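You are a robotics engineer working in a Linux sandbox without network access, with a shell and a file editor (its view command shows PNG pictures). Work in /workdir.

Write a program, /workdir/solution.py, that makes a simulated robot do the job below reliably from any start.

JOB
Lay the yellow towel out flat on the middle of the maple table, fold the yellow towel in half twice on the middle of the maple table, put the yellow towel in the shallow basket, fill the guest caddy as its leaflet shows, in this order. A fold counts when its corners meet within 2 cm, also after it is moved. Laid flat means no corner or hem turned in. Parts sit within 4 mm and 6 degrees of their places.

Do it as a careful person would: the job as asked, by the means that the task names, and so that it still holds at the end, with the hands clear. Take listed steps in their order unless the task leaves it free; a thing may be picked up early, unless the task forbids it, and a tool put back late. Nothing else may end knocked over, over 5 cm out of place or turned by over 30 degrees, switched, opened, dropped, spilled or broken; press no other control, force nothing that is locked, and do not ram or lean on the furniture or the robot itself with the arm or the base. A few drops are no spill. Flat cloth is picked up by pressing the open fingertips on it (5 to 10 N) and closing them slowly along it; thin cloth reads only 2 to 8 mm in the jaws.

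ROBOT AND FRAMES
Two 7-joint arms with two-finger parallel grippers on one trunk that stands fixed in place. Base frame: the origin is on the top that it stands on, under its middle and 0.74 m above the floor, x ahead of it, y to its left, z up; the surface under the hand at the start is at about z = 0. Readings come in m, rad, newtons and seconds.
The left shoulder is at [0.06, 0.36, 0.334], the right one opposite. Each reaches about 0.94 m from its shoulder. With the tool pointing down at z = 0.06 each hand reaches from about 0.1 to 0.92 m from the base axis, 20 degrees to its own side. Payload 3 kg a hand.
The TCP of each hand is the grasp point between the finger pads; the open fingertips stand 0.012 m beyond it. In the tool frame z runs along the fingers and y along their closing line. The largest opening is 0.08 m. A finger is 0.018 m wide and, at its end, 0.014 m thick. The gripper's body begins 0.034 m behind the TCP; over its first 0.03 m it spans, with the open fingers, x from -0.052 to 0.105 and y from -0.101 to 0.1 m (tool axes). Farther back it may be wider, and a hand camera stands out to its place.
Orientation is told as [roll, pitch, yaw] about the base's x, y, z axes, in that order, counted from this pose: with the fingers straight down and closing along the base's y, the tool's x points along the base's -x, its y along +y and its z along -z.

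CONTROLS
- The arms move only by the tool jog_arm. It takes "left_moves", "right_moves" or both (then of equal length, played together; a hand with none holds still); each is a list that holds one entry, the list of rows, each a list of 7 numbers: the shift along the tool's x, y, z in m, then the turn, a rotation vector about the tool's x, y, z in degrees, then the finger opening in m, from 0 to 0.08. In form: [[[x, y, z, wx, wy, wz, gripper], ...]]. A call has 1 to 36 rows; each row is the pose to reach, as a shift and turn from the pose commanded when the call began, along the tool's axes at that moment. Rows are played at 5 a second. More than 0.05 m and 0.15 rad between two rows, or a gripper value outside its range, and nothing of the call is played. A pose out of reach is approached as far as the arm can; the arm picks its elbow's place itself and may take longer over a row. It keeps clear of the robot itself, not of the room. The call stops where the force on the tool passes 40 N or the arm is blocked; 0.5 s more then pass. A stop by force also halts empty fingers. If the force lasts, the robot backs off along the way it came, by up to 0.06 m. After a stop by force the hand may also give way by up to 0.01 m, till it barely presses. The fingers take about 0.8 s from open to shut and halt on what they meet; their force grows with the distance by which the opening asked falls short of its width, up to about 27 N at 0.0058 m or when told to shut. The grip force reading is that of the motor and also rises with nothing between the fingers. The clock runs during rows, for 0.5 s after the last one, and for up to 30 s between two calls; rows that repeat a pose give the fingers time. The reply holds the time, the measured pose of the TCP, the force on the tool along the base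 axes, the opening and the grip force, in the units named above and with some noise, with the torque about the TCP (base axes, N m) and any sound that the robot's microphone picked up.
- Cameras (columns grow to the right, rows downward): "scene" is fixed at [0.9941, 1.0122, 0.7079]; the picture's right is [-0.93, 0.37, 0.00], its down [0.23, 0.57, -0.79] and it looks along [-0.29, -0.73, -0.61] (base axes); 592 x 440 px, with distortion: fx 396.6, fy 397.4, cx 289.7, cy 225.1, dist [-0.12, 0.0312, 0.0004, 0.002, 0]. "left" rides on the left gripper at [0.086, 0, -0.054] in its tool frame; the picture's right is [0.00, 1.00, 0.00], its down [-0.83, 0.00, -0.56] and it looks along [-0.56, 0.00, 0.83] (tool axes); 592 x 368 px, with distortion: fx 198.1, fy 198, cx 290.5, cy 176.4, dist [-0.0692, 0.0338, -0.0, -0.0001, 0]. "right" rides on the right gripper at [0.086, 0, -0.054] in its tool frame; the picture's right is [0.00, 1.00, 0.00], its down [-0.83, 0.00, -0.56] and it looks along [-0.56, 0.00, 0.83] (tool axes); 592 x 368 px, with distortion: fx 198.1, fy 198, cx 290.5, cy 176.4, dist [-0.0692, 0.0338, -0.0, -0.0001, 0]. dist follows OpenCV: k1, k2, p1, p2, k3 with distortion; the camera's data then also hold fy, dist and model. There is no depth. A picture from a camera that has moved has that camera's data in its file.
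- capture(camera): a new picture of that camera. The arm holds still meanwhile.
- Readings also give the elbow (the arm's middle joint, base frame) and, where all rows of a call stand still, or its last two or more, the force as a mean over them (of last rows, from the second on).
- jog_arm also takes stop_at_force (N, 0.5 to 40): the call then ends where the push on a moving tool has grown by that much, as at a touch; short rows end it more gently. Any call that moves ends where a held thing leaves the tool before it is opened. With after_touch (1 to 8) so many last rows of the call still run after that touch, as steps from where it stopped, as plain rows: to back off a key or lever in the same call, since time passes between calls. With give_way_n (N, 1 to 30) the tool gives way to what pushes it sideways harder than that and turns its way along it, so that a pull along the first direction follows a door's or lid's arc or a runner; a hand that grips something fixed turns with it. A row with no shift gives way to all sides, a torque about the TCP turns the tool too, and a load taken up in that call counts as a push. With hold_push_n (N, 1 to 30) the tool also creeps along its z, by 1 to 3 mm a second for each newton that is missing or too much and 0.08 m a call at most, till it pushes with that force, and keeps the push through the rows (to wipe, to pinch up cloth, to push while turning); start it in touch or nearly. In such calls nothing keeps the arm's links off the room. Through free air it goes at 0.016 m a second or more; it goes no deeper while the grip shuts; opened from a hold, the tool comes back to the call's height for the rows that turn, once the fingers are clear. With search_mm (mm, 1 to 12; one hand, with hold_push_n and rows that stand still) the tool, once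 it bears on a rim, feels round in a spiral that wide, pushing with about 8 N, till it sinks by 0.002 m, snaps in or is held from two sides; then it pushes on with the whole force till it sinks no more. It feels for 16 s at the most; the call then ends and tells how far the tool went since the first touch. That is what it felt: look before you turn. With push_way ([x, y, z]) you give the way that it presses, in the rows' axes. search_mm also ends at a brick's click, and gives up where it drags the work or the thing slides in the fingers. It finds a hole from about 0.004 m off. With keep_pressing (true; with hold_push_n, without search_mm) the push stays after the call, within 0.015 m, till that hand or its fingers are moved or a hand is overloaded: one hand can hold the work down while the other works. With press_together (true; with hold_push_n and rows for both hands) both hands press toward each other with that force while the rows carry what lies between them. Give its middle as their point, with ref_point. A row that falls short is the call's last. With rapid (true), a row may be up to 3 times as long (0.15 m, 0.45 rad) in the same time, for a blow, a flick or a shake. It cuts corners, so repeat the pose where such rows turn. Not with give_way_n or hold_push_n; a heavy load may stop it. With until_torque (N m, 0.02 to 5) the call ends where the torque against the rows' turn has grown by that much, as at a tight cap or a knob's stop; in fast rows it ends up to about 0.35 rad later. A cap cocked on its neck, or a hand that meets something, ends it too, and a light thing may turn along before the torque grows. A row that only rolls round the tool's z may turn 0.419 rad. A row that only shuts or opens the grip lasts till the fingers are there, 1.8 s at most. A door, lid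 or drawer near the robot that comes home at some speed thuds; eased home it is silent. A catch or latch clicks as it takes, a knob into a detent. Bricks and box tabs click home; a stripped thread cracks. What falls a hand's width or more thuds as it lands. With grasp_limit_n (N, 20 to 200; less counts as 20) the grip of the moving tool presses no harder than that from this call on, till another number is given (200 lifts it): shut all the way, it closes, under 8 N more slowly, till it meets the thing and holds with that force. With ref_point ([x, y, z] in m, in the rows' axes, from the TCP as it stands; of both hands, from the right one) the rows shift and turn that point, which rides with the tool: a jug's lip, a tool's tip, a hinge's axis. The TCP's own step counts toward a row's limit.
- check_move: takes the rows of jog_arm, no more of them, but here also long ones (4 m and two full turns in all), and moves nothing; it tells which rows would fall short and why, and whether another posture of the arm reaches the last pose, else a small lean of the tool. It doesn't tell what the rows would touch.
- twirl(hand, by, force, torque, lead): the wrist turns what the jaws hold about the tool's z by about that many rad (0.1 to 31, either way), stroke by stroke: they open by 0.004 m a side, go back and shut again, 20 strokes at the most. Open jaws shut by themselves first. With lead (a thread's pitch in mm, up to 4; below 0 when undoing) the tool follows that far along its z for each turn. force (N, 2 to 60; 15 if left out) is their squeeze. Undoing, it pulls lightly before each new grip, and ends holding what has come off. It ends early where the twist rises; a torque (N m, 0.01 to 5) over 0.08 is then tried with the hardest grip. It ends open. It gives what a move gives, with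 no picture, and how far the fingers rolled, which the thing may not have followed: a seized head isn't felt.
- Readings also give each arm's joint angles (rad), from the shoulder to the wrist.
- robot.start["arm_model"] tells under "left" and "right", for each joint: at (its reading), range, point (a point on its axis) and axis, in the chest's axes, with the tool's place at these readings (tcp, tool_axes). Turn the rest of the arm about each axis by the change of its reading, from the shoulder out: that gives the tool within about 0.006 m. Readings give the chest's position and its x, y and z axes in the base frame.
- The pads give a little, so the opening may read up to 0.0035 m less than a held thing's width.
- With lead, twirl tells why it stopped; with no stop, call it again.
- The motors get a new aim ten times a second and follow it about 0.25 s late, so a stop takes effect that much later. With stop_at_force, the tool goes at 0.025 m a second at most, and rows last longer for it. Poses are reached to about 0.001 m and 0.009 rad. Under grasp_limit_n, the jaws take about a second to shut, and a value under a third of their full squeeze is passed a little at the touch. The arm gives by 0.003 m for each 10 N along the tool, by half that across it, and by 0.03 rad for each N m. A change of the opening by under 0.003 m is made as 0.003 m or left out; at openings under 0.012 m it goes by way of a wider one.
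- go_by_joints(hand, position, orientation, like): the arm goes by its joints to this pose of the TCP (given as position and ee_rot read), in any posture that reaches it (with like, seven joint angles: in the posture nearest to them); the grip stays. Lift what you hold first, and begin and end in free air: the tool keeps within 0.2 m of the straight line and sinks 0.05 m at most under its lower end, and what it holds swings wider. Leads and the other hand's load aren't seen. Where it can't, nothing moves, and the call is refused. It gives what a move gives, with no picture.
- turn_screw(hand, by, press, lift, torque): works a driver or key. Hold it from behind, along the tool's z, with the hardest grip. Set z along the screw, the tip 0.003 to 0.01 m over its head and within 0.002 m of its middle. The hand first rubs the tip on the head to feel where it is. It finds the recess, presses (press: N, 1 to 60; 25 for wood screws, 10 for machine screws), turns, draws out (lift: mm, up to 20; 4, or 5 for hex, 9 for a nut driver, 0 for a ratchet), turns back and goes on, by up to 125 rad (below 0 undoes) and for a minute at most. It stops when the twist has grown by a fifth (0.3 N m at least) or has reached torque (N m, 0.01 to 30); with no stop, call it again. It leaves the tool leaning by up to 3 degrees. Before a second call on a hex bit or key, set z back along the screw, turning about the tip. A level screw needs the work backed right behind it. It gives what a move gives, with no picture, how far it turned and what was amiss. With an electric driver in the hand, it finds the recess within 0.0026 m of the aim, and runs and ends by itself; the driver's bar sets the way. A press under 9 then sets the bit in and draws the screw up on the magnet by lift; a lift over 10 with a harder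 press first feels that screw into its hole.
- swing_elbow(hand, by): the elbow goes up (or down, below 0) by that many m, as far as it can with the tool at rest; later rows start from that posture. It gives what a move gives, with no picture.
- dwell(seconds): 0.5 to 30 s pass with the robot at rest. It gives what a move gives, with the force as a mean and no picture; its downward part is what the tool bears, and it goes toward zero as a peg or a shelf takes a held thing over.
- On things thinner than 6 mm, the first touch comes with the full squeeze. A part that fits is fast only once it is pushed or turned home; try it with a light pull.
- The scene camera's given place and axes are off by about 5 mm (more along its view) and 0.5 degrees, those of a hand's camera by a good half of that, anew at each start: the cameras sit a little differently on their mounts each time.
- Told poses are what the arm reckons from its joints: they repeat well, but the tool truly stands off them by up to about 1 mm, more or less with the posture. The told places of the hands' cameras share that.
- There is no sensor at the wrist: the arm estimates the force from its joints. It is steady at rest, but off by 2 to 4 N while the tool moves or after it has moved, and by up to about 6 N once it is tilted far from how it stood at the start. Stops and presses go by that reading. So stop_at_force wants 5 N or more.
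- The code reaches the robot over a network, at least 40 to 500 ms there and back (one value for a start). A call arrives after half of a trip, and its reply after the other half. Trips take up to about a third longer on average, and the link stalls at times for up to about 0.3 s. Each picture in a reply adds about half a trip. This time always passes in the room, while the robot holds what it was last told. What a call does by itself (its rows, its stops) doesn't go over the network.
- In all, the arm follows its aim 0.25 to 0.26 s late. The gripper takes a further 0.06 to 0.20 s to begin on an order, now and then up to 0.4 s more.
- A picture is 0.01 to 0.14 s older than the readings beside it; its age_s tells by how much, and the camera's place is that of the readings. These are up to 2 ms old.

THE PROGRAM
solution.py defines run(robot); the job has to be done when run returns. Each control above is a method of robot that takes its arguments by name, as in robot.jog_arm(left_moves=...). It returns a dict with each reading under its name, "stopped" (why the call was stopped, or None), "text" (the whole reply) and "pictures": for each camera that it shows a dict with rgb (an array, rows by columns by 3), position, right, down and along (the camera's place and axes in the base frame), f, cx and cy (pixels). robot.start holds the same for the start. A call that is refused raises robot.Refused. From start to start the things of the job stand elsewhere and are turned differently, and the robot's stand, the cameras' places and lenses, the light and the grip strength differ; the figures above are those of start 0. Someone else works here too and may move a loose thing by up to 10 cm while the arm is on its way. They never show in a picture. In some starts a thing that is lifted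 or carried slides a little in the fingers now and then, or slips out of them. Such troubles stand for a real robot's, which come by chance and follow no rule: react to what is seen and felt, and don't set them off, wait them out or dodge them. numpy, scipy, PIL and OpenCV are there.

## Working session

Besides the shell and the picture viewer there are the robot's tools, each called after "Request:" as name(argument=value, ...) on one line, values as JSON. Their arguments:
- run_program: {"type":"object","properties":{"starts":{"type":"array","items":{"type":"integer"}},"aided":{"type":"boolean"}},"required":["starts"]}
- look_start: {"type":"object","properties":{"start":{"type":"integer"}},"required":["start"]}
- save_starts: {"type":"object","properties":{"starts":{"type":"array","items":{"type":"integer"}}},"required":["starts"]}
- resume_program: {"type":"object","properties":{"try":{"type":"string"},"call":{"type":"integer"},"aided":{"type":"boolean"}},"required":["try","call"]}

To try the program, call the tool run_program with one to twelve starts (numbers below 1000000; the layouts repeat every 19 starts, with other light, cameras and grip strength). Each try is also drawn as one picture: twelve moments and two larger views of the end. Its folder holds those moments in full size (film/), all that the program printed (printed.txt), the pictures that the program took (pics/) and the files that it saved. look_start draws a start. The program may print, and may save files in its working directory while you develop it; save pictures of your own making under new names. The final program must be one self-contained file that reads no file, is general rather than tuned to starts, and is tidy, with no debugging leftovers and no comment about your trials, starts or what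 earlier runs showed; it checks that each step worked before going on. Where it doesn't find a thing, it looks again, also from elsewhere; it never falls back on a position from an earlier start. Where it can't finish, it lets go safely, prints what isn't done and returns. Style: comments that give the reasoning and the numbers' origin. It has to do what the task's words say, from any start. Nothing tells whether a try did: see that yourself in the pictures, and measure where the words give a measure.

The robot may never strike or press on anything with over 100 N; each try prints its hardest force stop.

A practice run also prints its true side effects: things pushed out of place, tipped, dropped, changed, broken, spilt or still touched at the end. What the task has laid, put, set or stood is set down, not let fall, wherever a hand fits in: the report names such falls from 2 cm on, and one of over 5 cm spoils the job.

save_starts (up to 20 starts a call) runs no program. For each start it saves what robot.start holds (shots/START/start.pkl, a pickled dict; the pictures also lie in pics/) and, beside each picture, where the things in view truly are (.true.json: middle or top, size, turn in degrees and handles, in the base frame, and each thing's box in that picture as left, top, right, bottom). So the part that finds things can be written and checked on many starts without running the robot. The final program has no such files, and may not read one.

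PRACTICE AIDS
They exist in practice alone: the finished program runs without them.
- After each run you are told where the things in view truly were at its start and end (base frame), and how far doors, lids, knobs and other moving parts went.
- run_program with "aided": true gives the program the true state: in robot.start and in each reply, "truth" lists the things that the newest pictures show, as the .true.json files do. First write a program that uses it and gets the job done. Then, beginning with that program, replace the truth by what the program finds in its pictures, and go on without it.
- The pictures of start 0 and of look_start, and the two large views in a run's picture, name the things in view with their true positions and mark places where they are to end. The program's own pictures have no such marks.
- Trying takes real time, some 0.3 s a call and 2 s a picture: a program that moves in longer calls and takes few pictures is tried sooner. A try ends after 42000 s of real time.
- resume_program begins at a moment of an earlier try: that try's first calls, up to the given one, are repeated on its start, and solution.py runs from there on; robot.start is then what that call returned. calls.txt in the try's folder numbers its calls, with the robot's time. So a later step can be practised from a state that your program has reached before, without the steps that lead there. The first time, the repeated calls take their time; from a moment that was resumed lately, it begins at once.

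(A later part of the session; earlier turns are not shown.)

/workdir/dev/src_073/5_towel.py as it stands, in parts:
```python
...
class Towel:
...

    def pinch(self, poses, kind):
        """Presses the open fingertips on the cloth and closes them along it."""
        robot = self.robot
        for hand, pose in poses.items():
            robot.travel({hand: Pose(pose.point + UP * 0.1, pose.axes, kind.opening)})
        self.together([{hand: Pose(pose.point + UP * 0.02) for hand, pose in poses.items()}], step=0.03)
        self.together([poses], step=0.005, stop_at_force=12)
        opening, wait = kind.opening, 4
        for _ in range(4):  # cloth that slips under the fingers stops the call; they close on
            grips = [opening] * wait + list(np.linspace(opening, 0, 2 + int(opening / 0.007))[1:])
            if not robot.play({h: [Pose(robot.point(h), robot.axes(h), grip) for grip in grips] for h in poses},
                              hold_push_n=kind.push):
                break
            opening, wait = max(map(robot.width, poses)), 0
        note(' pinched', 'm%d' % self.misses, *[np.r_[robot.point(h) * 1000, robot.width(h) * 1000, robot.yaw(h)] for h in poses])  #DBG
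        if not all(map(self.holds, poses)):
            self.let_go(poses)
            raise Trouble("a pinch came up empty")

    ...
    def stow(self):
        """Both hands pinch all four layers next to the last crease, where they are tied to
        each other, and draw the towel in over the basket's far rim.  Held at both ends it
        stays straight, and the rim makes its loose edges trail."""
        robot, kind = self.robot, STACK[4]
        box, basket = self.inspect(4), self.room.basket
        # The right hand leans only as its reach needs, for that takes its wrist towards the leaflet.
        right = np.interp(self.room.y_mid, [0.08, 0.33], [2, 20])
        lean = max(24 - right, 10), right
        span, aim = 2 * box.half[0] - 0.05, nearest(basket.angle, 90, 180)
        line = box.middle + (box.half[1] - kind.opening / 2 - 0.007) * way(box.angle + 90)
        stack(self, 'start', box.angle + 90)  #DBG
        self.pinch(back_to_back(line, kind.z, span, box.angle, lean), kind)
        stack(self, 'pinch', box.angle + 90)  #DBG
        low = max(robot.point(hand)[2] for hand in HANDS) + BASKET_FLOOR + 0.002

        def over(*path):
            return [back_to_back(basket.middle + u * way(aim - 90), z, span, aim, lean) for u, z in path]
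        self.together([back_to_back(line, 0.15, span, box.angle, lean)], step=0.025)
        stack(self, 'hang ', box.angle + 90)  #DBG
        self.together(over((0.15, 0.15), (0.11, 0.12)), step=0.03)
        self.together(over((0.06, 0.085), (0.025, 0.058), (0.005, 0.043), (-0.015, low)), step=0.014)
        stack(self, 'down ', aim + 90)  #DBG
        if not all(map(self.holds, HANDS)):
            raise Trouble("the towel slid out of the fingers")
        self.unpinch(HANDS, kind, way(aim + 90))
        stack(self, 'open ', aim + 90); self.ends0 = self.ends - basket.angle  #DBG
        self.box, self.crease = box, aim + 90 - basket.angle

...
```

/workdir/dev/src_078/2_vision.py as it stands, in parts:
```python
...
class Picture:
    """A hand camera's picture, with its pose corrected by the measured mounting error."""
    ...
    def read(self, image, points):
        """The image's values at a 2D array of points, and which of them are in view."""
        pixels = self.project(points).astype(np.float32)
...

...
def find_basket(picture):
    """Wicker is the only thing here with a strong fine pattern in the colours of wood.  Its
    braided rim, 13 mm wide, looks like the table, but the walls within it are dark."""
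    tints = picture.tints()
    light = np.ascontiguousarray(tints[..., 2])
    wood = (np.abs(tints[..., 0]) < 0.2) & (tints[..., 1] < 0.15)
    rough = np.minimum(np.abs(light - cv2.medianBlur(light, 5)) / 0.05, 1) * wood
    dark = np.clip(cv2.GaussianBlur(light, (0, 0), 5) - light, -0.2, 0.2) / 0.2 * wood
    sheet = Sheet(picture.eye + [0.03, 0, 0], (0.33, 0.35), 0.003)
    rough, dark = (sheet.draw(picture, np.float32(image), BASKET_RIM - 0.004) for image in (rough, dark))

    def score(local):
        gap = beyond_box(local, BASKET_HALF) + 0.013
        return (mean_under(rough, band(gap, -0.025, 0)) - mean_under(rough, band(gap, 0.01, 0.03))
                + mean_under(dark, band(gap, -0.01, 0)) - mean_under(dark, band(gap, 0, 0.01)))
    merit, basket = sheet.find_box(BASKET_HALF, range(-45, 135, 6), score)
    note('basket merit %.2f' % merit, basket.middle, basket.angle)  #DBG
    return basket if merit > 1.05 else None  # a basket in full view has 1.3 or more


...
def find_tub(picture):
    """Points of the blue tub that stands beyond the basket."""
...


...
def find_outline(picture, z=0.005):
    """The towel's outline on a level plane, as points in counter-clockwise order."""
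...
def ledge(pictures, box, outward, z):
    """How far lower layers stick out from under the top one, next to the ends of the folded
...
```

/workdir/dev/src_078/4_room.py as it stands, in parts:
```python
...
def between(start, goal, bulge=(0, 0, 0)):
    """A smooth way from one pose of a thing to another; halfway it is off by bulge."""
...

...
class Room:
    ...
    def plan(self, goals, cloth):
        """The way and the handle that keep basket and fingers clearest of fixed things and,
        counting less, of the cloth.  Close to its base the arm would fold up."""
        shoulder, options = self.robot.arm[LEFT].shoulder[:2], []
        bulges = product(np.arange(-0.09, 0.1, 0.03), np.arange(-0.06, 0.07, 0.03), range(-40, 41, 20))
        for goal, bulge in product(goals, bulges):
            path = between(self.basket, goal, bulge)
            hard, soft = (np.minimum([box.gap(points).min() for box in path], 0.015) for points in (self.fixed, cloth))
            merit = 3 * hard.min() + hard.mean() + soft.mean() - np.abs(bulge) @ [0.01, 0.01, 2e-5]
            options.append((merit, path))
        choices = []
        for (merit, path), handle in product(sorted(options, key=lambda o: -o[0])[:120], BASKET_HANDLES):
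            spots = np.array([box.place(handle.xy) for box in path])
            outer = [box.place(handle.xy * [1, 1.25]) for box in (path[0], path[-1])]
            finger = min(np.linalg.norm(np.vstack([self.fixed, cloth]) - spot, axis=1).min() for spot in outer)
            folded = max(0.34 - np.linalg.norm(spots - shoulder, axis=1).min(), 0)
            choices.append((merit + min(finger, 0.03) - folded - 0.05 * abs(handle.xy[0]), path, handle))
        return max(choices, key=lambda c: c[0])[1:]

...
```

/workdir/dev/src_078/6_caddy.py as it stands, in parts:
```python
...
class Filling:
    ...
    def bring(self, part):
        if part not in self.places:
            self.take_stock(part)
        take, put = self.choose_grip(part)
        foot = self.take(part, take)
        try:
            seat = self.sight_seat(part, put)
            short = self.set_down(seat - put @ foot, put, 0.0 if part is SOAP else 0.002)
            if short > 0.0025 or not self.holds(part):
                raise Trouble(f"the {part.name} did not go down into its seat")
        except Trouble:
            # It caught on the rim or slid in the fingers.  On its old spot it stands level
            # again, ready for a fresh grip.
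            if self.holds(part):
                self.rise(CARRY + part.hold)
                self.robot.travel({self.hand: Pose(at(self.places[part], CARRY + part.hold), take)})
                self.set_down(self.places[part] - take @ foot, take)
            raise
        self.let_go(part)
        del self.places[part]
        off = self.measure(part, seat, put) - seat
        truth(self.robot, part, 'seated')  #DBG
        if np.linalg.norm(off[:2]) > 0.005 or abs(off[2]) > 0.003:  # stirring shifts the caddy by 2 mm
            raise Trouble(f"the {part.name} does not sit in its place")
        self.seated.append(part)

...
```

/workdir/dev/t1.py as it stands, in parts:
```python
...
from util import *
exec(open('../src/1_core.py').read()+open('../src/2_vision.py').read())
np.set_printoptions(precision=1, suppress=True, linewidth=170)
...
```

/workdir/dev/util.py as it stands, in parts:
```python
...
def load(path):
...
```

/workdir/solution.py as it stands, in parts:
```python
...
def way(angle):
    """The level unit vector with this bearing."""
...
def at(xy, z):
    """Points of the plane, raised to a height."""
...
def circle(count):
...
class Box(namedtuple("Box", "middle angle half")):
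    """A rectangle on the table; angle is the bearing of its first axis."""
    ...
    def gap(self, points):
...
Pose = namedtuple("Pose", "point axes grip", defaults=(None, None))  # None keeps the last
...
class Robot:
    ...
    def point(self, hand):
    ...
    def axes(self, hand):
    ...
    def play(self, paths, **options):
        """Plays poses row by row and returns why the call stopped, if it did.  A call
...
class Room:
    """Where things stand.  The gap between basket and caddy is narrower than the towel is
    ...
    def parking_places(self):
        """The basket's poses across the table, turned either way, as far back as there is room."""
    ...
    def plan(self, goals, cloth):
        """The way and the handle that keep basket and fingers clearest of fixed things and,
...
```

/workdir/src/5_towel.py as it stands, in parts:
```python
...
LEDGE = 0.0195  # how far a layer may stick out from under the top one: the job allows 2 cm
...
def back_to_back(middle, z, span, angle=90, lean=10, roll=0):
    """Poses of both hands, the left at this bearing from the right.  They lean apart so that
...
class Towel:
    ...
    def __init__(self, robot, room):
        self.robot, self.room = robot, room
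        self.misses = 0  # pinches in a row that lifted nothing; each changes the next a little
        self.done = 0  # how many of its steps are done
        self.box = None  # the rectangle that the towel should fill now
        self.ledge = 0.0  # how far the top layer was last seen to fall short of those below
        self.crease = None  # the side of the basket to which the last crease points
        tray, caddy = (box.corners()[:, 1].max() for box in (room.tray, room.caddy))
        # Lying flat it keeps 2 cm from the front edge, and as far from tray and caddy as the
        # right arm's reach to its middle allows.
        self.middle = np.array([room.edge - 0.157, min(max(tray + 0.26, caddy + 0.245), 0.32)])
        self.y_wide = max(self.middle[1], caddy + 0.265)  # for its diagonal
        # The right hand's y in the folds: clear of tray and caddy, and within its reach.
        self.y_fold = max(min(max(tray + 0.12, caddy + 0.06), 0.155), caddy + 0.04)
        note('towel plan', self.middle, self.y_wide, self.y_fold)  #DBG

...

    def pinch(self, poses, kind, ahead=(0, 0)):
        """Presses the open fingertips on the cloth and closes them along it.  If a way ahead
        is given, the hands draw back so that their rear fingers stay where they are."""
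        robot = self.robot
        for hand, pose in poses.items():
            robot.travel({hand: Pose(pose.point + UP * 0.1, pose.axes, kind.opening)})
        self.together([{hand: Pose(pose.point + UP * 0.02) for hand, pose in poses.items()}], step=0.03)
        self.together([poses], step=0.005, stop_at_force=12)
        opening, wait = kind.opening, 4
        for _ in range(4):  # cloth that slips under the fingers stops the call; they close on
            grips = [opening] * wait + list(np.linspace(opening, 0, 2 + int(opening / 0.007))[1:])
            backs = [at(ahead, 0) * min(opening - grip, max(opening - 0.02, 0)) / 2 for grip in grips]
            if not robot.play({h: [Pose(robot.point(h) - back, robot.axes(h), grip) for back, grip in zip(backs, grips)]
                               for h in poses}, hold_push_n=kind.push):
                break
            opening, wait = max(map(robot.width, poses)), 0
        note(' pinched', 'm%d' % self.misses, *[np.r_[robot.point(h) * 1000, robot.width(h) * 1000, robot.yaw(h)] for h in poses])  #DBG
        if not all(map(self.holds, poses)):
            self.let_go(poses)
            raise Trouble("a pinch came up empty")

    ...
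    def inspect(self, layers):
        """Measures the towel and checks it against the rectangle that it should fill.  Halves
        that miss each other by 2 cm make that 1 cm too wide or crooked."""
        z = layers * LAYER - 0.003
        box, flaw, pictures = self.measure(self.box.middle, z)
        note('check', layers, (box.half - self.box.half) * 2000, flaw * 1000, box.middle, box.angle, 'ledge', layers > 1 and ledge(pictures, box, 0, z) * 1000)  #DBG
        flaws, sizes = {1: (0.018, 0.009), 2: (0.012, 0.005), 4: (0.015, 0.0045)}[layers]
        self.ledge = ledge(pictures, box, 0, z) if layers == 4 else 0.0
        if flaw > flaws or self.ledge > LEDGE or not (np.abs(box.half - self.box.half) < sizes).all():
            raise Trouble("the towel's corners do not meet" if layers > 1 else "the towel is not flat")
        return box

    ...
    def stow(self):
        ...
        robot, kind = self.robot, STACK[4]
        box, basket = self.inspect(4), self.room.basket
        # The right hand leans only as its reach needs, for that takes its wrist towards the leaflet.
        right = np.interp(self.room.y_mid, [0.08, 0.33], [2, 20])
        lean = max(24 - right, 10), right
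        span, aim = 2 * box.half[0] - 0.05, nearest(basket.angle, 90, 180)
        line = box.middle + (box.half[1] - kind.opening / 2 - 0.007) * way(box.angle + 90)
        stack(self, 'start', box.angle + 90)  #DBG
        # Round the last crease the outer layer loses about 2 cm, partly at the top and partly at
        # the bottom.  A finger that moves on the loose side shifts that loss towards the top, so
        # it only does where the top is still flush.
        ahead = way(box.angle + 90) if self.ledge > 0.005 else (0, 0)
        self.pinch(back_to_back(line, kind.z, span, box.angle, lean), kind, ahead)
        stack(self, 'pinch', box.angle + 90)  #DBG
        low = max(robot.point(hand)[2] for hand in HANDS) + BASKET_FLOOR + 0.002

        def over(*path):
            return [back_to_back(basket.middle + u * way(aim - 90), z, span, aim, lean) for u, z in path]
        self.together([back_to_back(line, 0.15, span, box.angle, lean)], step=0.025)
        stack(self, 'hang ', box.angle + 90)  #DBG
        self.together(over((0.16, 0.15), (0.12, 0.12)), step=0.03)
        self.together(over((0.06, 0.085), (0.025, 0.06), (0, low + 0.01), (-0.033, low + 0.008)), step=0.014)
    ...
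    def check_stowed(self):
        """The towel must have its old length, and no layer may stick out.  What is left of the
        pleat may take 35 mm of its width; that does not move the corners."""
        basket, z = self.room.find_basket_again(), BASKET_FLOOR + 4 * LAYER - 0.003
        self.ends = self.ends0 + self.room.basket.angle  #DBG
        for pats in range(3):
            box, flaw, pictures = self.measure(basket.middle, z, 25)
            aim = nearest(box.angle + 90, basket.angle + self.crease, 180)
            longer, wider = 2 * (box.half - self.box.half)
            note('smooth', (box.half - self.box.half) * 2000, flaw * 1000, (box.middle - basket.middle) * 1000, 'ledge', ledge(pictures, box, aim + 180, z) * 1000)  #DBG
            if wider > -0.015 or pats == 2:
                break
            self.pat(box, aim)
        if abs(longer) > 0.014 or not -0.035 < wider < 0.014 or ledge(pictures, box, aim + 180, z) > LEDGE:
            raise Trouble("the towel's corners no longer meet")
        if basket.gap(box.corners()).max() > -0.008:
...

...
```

```bash
cd /workdir; python3 - <<'E'
import re
def sub(f,a,b):
    s=open(f).read(); assert s.count(a)==1,(f,a,s.count(a)); open(f,'w').write(s.replace(a,b))
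T='src/5_towel.py'
sub(T,'''    def pinch(self, poses, kind, ahead=(0, 0)):
        """Presses the open fingertips on the cloth and closes them along it.  If a way ahead
        is given, the hands draw back so that their rear fingers stay where they are."""
''','''    def pinch(self, poses, kind):
        """Presses the open fingertips on the cloth and closes them along it."""
''')
sub(T,'''            backs = [at(ahead, 0) * min(opening - grip, max(opening - 0.02, 0)) / 2 for grip in grips]
            if not robot.play({h: [Pose(robot.point(h) - back, robot.axes(h), grip) for back, grip in zip(backs, grips)]
                               for h in poses}, hold_push_n=kind.push):
''','''            if not robot.play({h: [Pose(robot.point(h), robot.axes(h), grip) for grip in grips] for h in poses},
                              hold_push_n=kind.push):
''')
sub(T,'''        # Round the last crease the outer layer loses about 2 cm, partly at the top and partly at
        # the bottom.  A finger that moves on the loose side shifts that loss towards the top, so
        # it only does where the top is still flush.
        ahead = way(box.angle + 90) if self.ledge > 0.005 else (0, 0)
        self.pinch(back_to_back(line, kind.z, span, box.angle, lean), kind, ahead)
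''','''        self.pinch(back_to_back(line, kind.z, span, box.angle, lean), kind)
''')
sub(T,'''        self.ledge = 0.0  # how far the top layer was last seen to fall short of those below
''','')
sub(T,'''        self.ledge = ledge(pictures, box, 0, z) if layers == 4 else 0.0
        if flaw > flaws or self.ledge > LEDGE or not (np.abs(box.half - self.box.half) < sizes).all():
''','''        stepped = layers == 4 and ledge(pictures, box, 0, z) > LEDGE
        if flaw > flaws or stepped or not (np.abs(box.half - self.box.half) < sizes).all():
''')
sub(T,'''        if abs(longer) > 0.014 or not -0.035 < wider < 0.014 or ledge(pictures, box, aim + 180, z) > LEDGE:
''','''        if (abs(longer) > 0.014 or not -0.035 < wider < 0.014 or flaw > 0.02
                or ledge(pictures, box, aim + 180, z) > LEDGE):
''')
sub('src/2_vision.py','''    return basket if merit > 1.05 else None  # a basket in full view has 1.3 or more''',
'''    return basket if merit > 0.6 else None  # a basket has up to 1.7; blur and a towel in it take off half''')
sub('src/6_caddy.py','''        if np.linalg.norm(off[:2]) > 0.005 or abs(off[2]) > 0.003:  # stirring shifts the caddy by 2 mm
''','''        # A part on the recess's rim would stand 10 mm high.  Stirring shifts the caddy by 2 mm,
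        # and in the hand's shadow the rim of a tall part is seen up to 4 mm off.
        slack = 0.003 + 0.04 * part.height
        if np.linalg.norm(off[:2]) > slack + 0.002 or abs(off[2]) > slack:
''')
E
cat > dev/t40.py <<'E'
import sys,glob,json,numpy as np,cv2,re
sys.path.insert(0,'/workdir')
import solution as S
from PIL import Image
S.note=lambda *a: M.append(a) ; M=[]
# merit of find_basket on pictures by the right hand (no basket in view)
for r in ['078_start2000','078_start2005','078_start2003']:
    for f in sorted(glob.glob(f'runs/{r}/pics/*right.png'))[1:4]:
        d=json.load(open(f[:-4]+'.json')); d=d.get('camera',d); d['rgb']=np.array(Image.open(f).convert('RGB'))
        try:
            S.find_basket(S.Picture(d,np.zeros(6))); print(r,f[-14:],M[-1],np.round(d['position'],2))
        except Exception as e: print('err',e,d.keys()); break
# plan for 2003
class R: pass
room=S.Room.__new__(S.Room); room.robot=R(); a=R(); a.shoulder=np.array([0.06,0.36,0.334]); room.robot.arm={'left':a}
fs=sorted(glob.glob('runs/078_start2003/pics/*left.png'))
def pic(f):
    d=json.load(open(f[:-4]+'.json')); d=d.get('camera',d); d['rgb']=np.array(Image.open(f).convert('RGB')); return S.Picture(d,np.zeros(6))
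for f in fs[:8]: print(f[-14:],np.round(pic(f).eye,2))
tub=S.find_tub(pic(fs[4])); print(tub.min(0),tub.max(0))
room.fixed=np.vstack([tub,a.shoulder[:2]+0.09*S.circle(24)]); room.y_mid=.1765
room.basket=S.Box(np.array([.491,.41]),10.,np.array(S.BASKET_HALF))
heap=S.find_outline(pic(fs[5]))
path,h=room.plan(room.parking_places(),heap[::5])
print(h)
for b in path: print(np.round(b.middle,3),round(b.angle),round(b.gap(tub).min()*1000),round(b.gap(room.fixed).min()*1000),round(b.gap(heap).min()*1000))
E
python3 build.py debug; timeout 120 python3 dev/t40.py
```

```text
1859 lines
078_start2000 /013_right.png ('basket merit 0.31', array([0.581, 0.232]), -3.0) [0.48 0.   0.42]
078_start2000 /015_right.png ('basket merit 0.34', array([0.668, 0.071]), 78.0) [0.5  0.   0.42]
078_start2000 /039_right.png ('basket merit 0.37', array([0.666, 0.068]), 78.0) [0.5  0.   0.42]
078_start2005 /020_right.png ('basket merit 0.39', array([0.626, 0.15 ]), 90.0) [ 0.48 -0.05  0.42]
078_start2005 /022_right.png ('basket merit 0.32', array([0.672, 0.036]), 99.0) [ 0.5  -0.05  0.42]
078_start2003 /011_right.png ('basket merit 0.36', array([ 0.709, -0.21 ]), -16.0) [ 0.48 -0.14  0.42]
078_start2003 /014_right.png ('basket merit 0.34', array([ 0.711, -0.211]), -16.0) [ 0.5  -0.14  0.42]
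078_start2003 /051_right.png ('basket merit 0.34', array([ 0.725, -0.089]), 0.0) [ 0.55 -0.34  0.3 ]
s/000_left.png [0.48 0.23 0.4 ]
s/003_left.png [0.48 0.2  0.45]
s/006_left.png [0.48 0.43 0.45]
s/007_left.png [0.48 0.44 0.45]
s/009_left.png [0.43 0.6  0.42]
s/016_left.png [0.52 0.18 0.4 ]
s/019_left.png [0.46 0.41 0.45]
s/035_left.png [0.36 0.45 0.45]
[0.19  0.632] [0.486 0.912]
Handle(xy=array([ 0.   , -0.112]), yaw=0, z=0.038, thickness=0.013, opening=0.04)
[0.491 0.41 ] 10 116 116 -15
[0.471 0.413] 20 110 110 -8
[0.452 0.416] 29 94 94 0
[0.433 0.419] 37 69 69 11
[0.416 0.422] 45 38 38 21
[0.4   0.425] 52 15 15 32
[0.384 0.427] 59 21 21 32
[0.37 0.43] 65 35 35 31
[0.356 0.433] 70 43 43 32
[0.343 0.436] 75 46 45 35
[0.332 0.439] 79 46 43 40
[0.321 0.442] 82 44 40 47
[0.311 0.445] 85 40 35 54
[0.302 0.448] 87 35 30 61
[0.294 0.451] 89 30 24 68
[0.287 0.454] 90 26 19 75
[0.281 0.456] 90 23 13 81
```

```bash
cd /workdir; python3 - <<'E'
def sub(f,a,b):
    s=open(f).read(); assert s.count(a)==1,(f,a,s.count(a)); open(f,'w').write(s.replace(a,b))
sub('src/4_room.py','''        for goal, bulge in product(goals, bulges):
            path = between(self.basket, goal, bulge)
            hard, soft = (np.minimum([box.gap(points).min() for box in path], 0.015) for points in (self.fixed, cloth))
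''','''        play = 0.025 * np.sin(np.linspace(0, np.pi, 17))  # on its way the basket may swing by 8 degrees
        for goal, bulge in product(goals, bulges):
            path = between(self.basket, goal, bulge)
            hard, soft = (np.array([box.gap(points).min() for box in path]) for points in (self.fixed, cloth))
            hard, soft = np.minimum(hard - play, 0.015), np.minimum(soft, 0.015)
''')
E
python3 build.py debug; timeout 120 python3 dev/t40.py | tail -18; timeout 200 python3 dev/t32.py | grep basket | head -24
```

```text
1861 lines
Handle(xy=array([ 0.   , -0.112]), yaw=0, z=0.038, thickness=0.013, opening=0.04)
[0.491 0.41 ] 10 116 116 -15
[0.471 0.406] 20 117 117 -15
[0.452 0.403] 29 105 105 -11
[0.433 0.4  ] 37 83 83 -4
[0.416 0.399] 45 54 54 5
[0.4   0.399] 52 40 40 16
[0.384 0.399] 59 45 45 18
[0.37  0.401] 65 61 56 19
[0.356 0.403] 70 71 56 20
[0.343 0.407] 75 75 53 22
[0.332 0.411] 79 74 49 24
[0.321 0.416] 82 69 43 30
[0.311 0.422] 85 62 37 38
[0.302 0.43 ] 87 53 31 47
[0.294 0.438] 89 43 24 58
[0.287 0.447] 90 33 19 69
[0.281 0.456] 90 23 13 81
layout 0 j5,6 fold2 [ 1.77  0.25 -0.74  0.35] basket [0.473 0.365] stretch [0.377 0.537] [0.495 0.658] leaflet 57 gap 0.02
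j5,6 fold2 [ 1.64  0.32 -0.59  0.5 ] basket [0.46  0.423] stretch [0.372 0.597] [0.482 0.673] leaflet 12 gap 0.02
j5,6 fold2 [ 1.62  0.33 -0.57  0.52] basket [0.459 0.432] stretch [0.375 0.605] [0.483 0.68 ] leaflet 46 gap 0.02
layout 3 j5,6 fold2 [ 1.76  0.25 -0.72  0.36] basket [0.473 0.371] stretch [0.379 0.541] [0.496 0.662] leaflet 108 gap 0.02
layout 4 j5,6 fold2 [ 1.72  0.28 -0.66  0.41] basket [0.469 0.394] stretch [0.373 0.564] [0.487 0.666] leaflet 33 gap 0.02
j5,6 fold2 [ 1.62  0.33 -0.57  0.52] basket [0.467 0.449] stretch [0.389 0.605] [0.495 0.689] leaflet 19 gap 0.02
layout 6 j5,6 fold2 [ 1.81  0.16 -0.95  0.23] basket [0.473 0.267] stretch [0.371 0.476] [0.506 0.608] leaflet 88 gap 0.02
layout 7 j5,6 fold2 [ 1.73  0.27 -0.68  0.4 ] basket [0.462 0.372] stretch [0.369 0.558] [0.485 0.656] leaflet 83 gap 0.02
layout 8 j5,6 fold2 [ 1.77  0.24 -0.75  0.34] basket [0.475 0.36 ] stretch [0.377 0.532] [0.496 0.655] leaflet 83 gap 0.02
j5,6 fold2 [ 1.62  0.33 -0.57  0.52] basket [0.468 0.45 ] stretch [0.39  0.605] [0.496 0.69 ] leaflet 47 gap 0.02
j5,6 fold2 [ 1.62  0.33 -0.57  0.52] basket [0.457 0.427] stretch [0.37  0.605] [0.479 0.674] leaflet 26 gap 0.02
j5,6 fold2 [ 1.63  0.32 -0.58  0.51] basket [0.459 0.426] stretch [0.372 0.601] [0.482 0.675] leaflet 13 gap 0.02
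layout 12 j5,6 fold2 [ 1.77  0.24 -0.74  0.35] basket [0.474 0.363] stretch [0.378 0.534] [0.496 0.656] leaflet 58 gap 0.02
layout 13 j5,6 fold2 [ 1.76  0.25 -0.73  0.36] basket [0.473 0.367] stretch [0.378 0.538] [0.495 0.659] leaflet 67 gap 0.02
j5,6 fold2 [ 1.64  0.32 -0.59  0.49] basket [0.463 0.428] stretch [0.377 0.596] [0.486 0.679] leaflet 44 gap 0.02
layout 15 j5,6 fold2 [-0.72  0.36  1.76  0.25] basket [0.469 0.066] stretch [0.383 0.386] [0.586 0.492] leaflet 146 gap 0.02
j5,6 fold2 [ 1.62  0.33 -0.57  0.52] basket [0.458 0.43 ] stretch [0.373 0.605] [0.481 0.678] leaflet 38 gap 0.02
layout 17 j5,6 fold2 [ 1.77  0.25 -0.73  0.36] basket [0.475 0.37 ] stretch [0.38  0.537] [0.498 0.662] leaflet 45 gap 0.02
layout 18 j5,6 fold2 [ 1.76  0.25 -0.73  0.36] basket [0.473 0.367] stretch [0.378 0.538] [0.495 0.659] leaflet 77 gap 0.02
```

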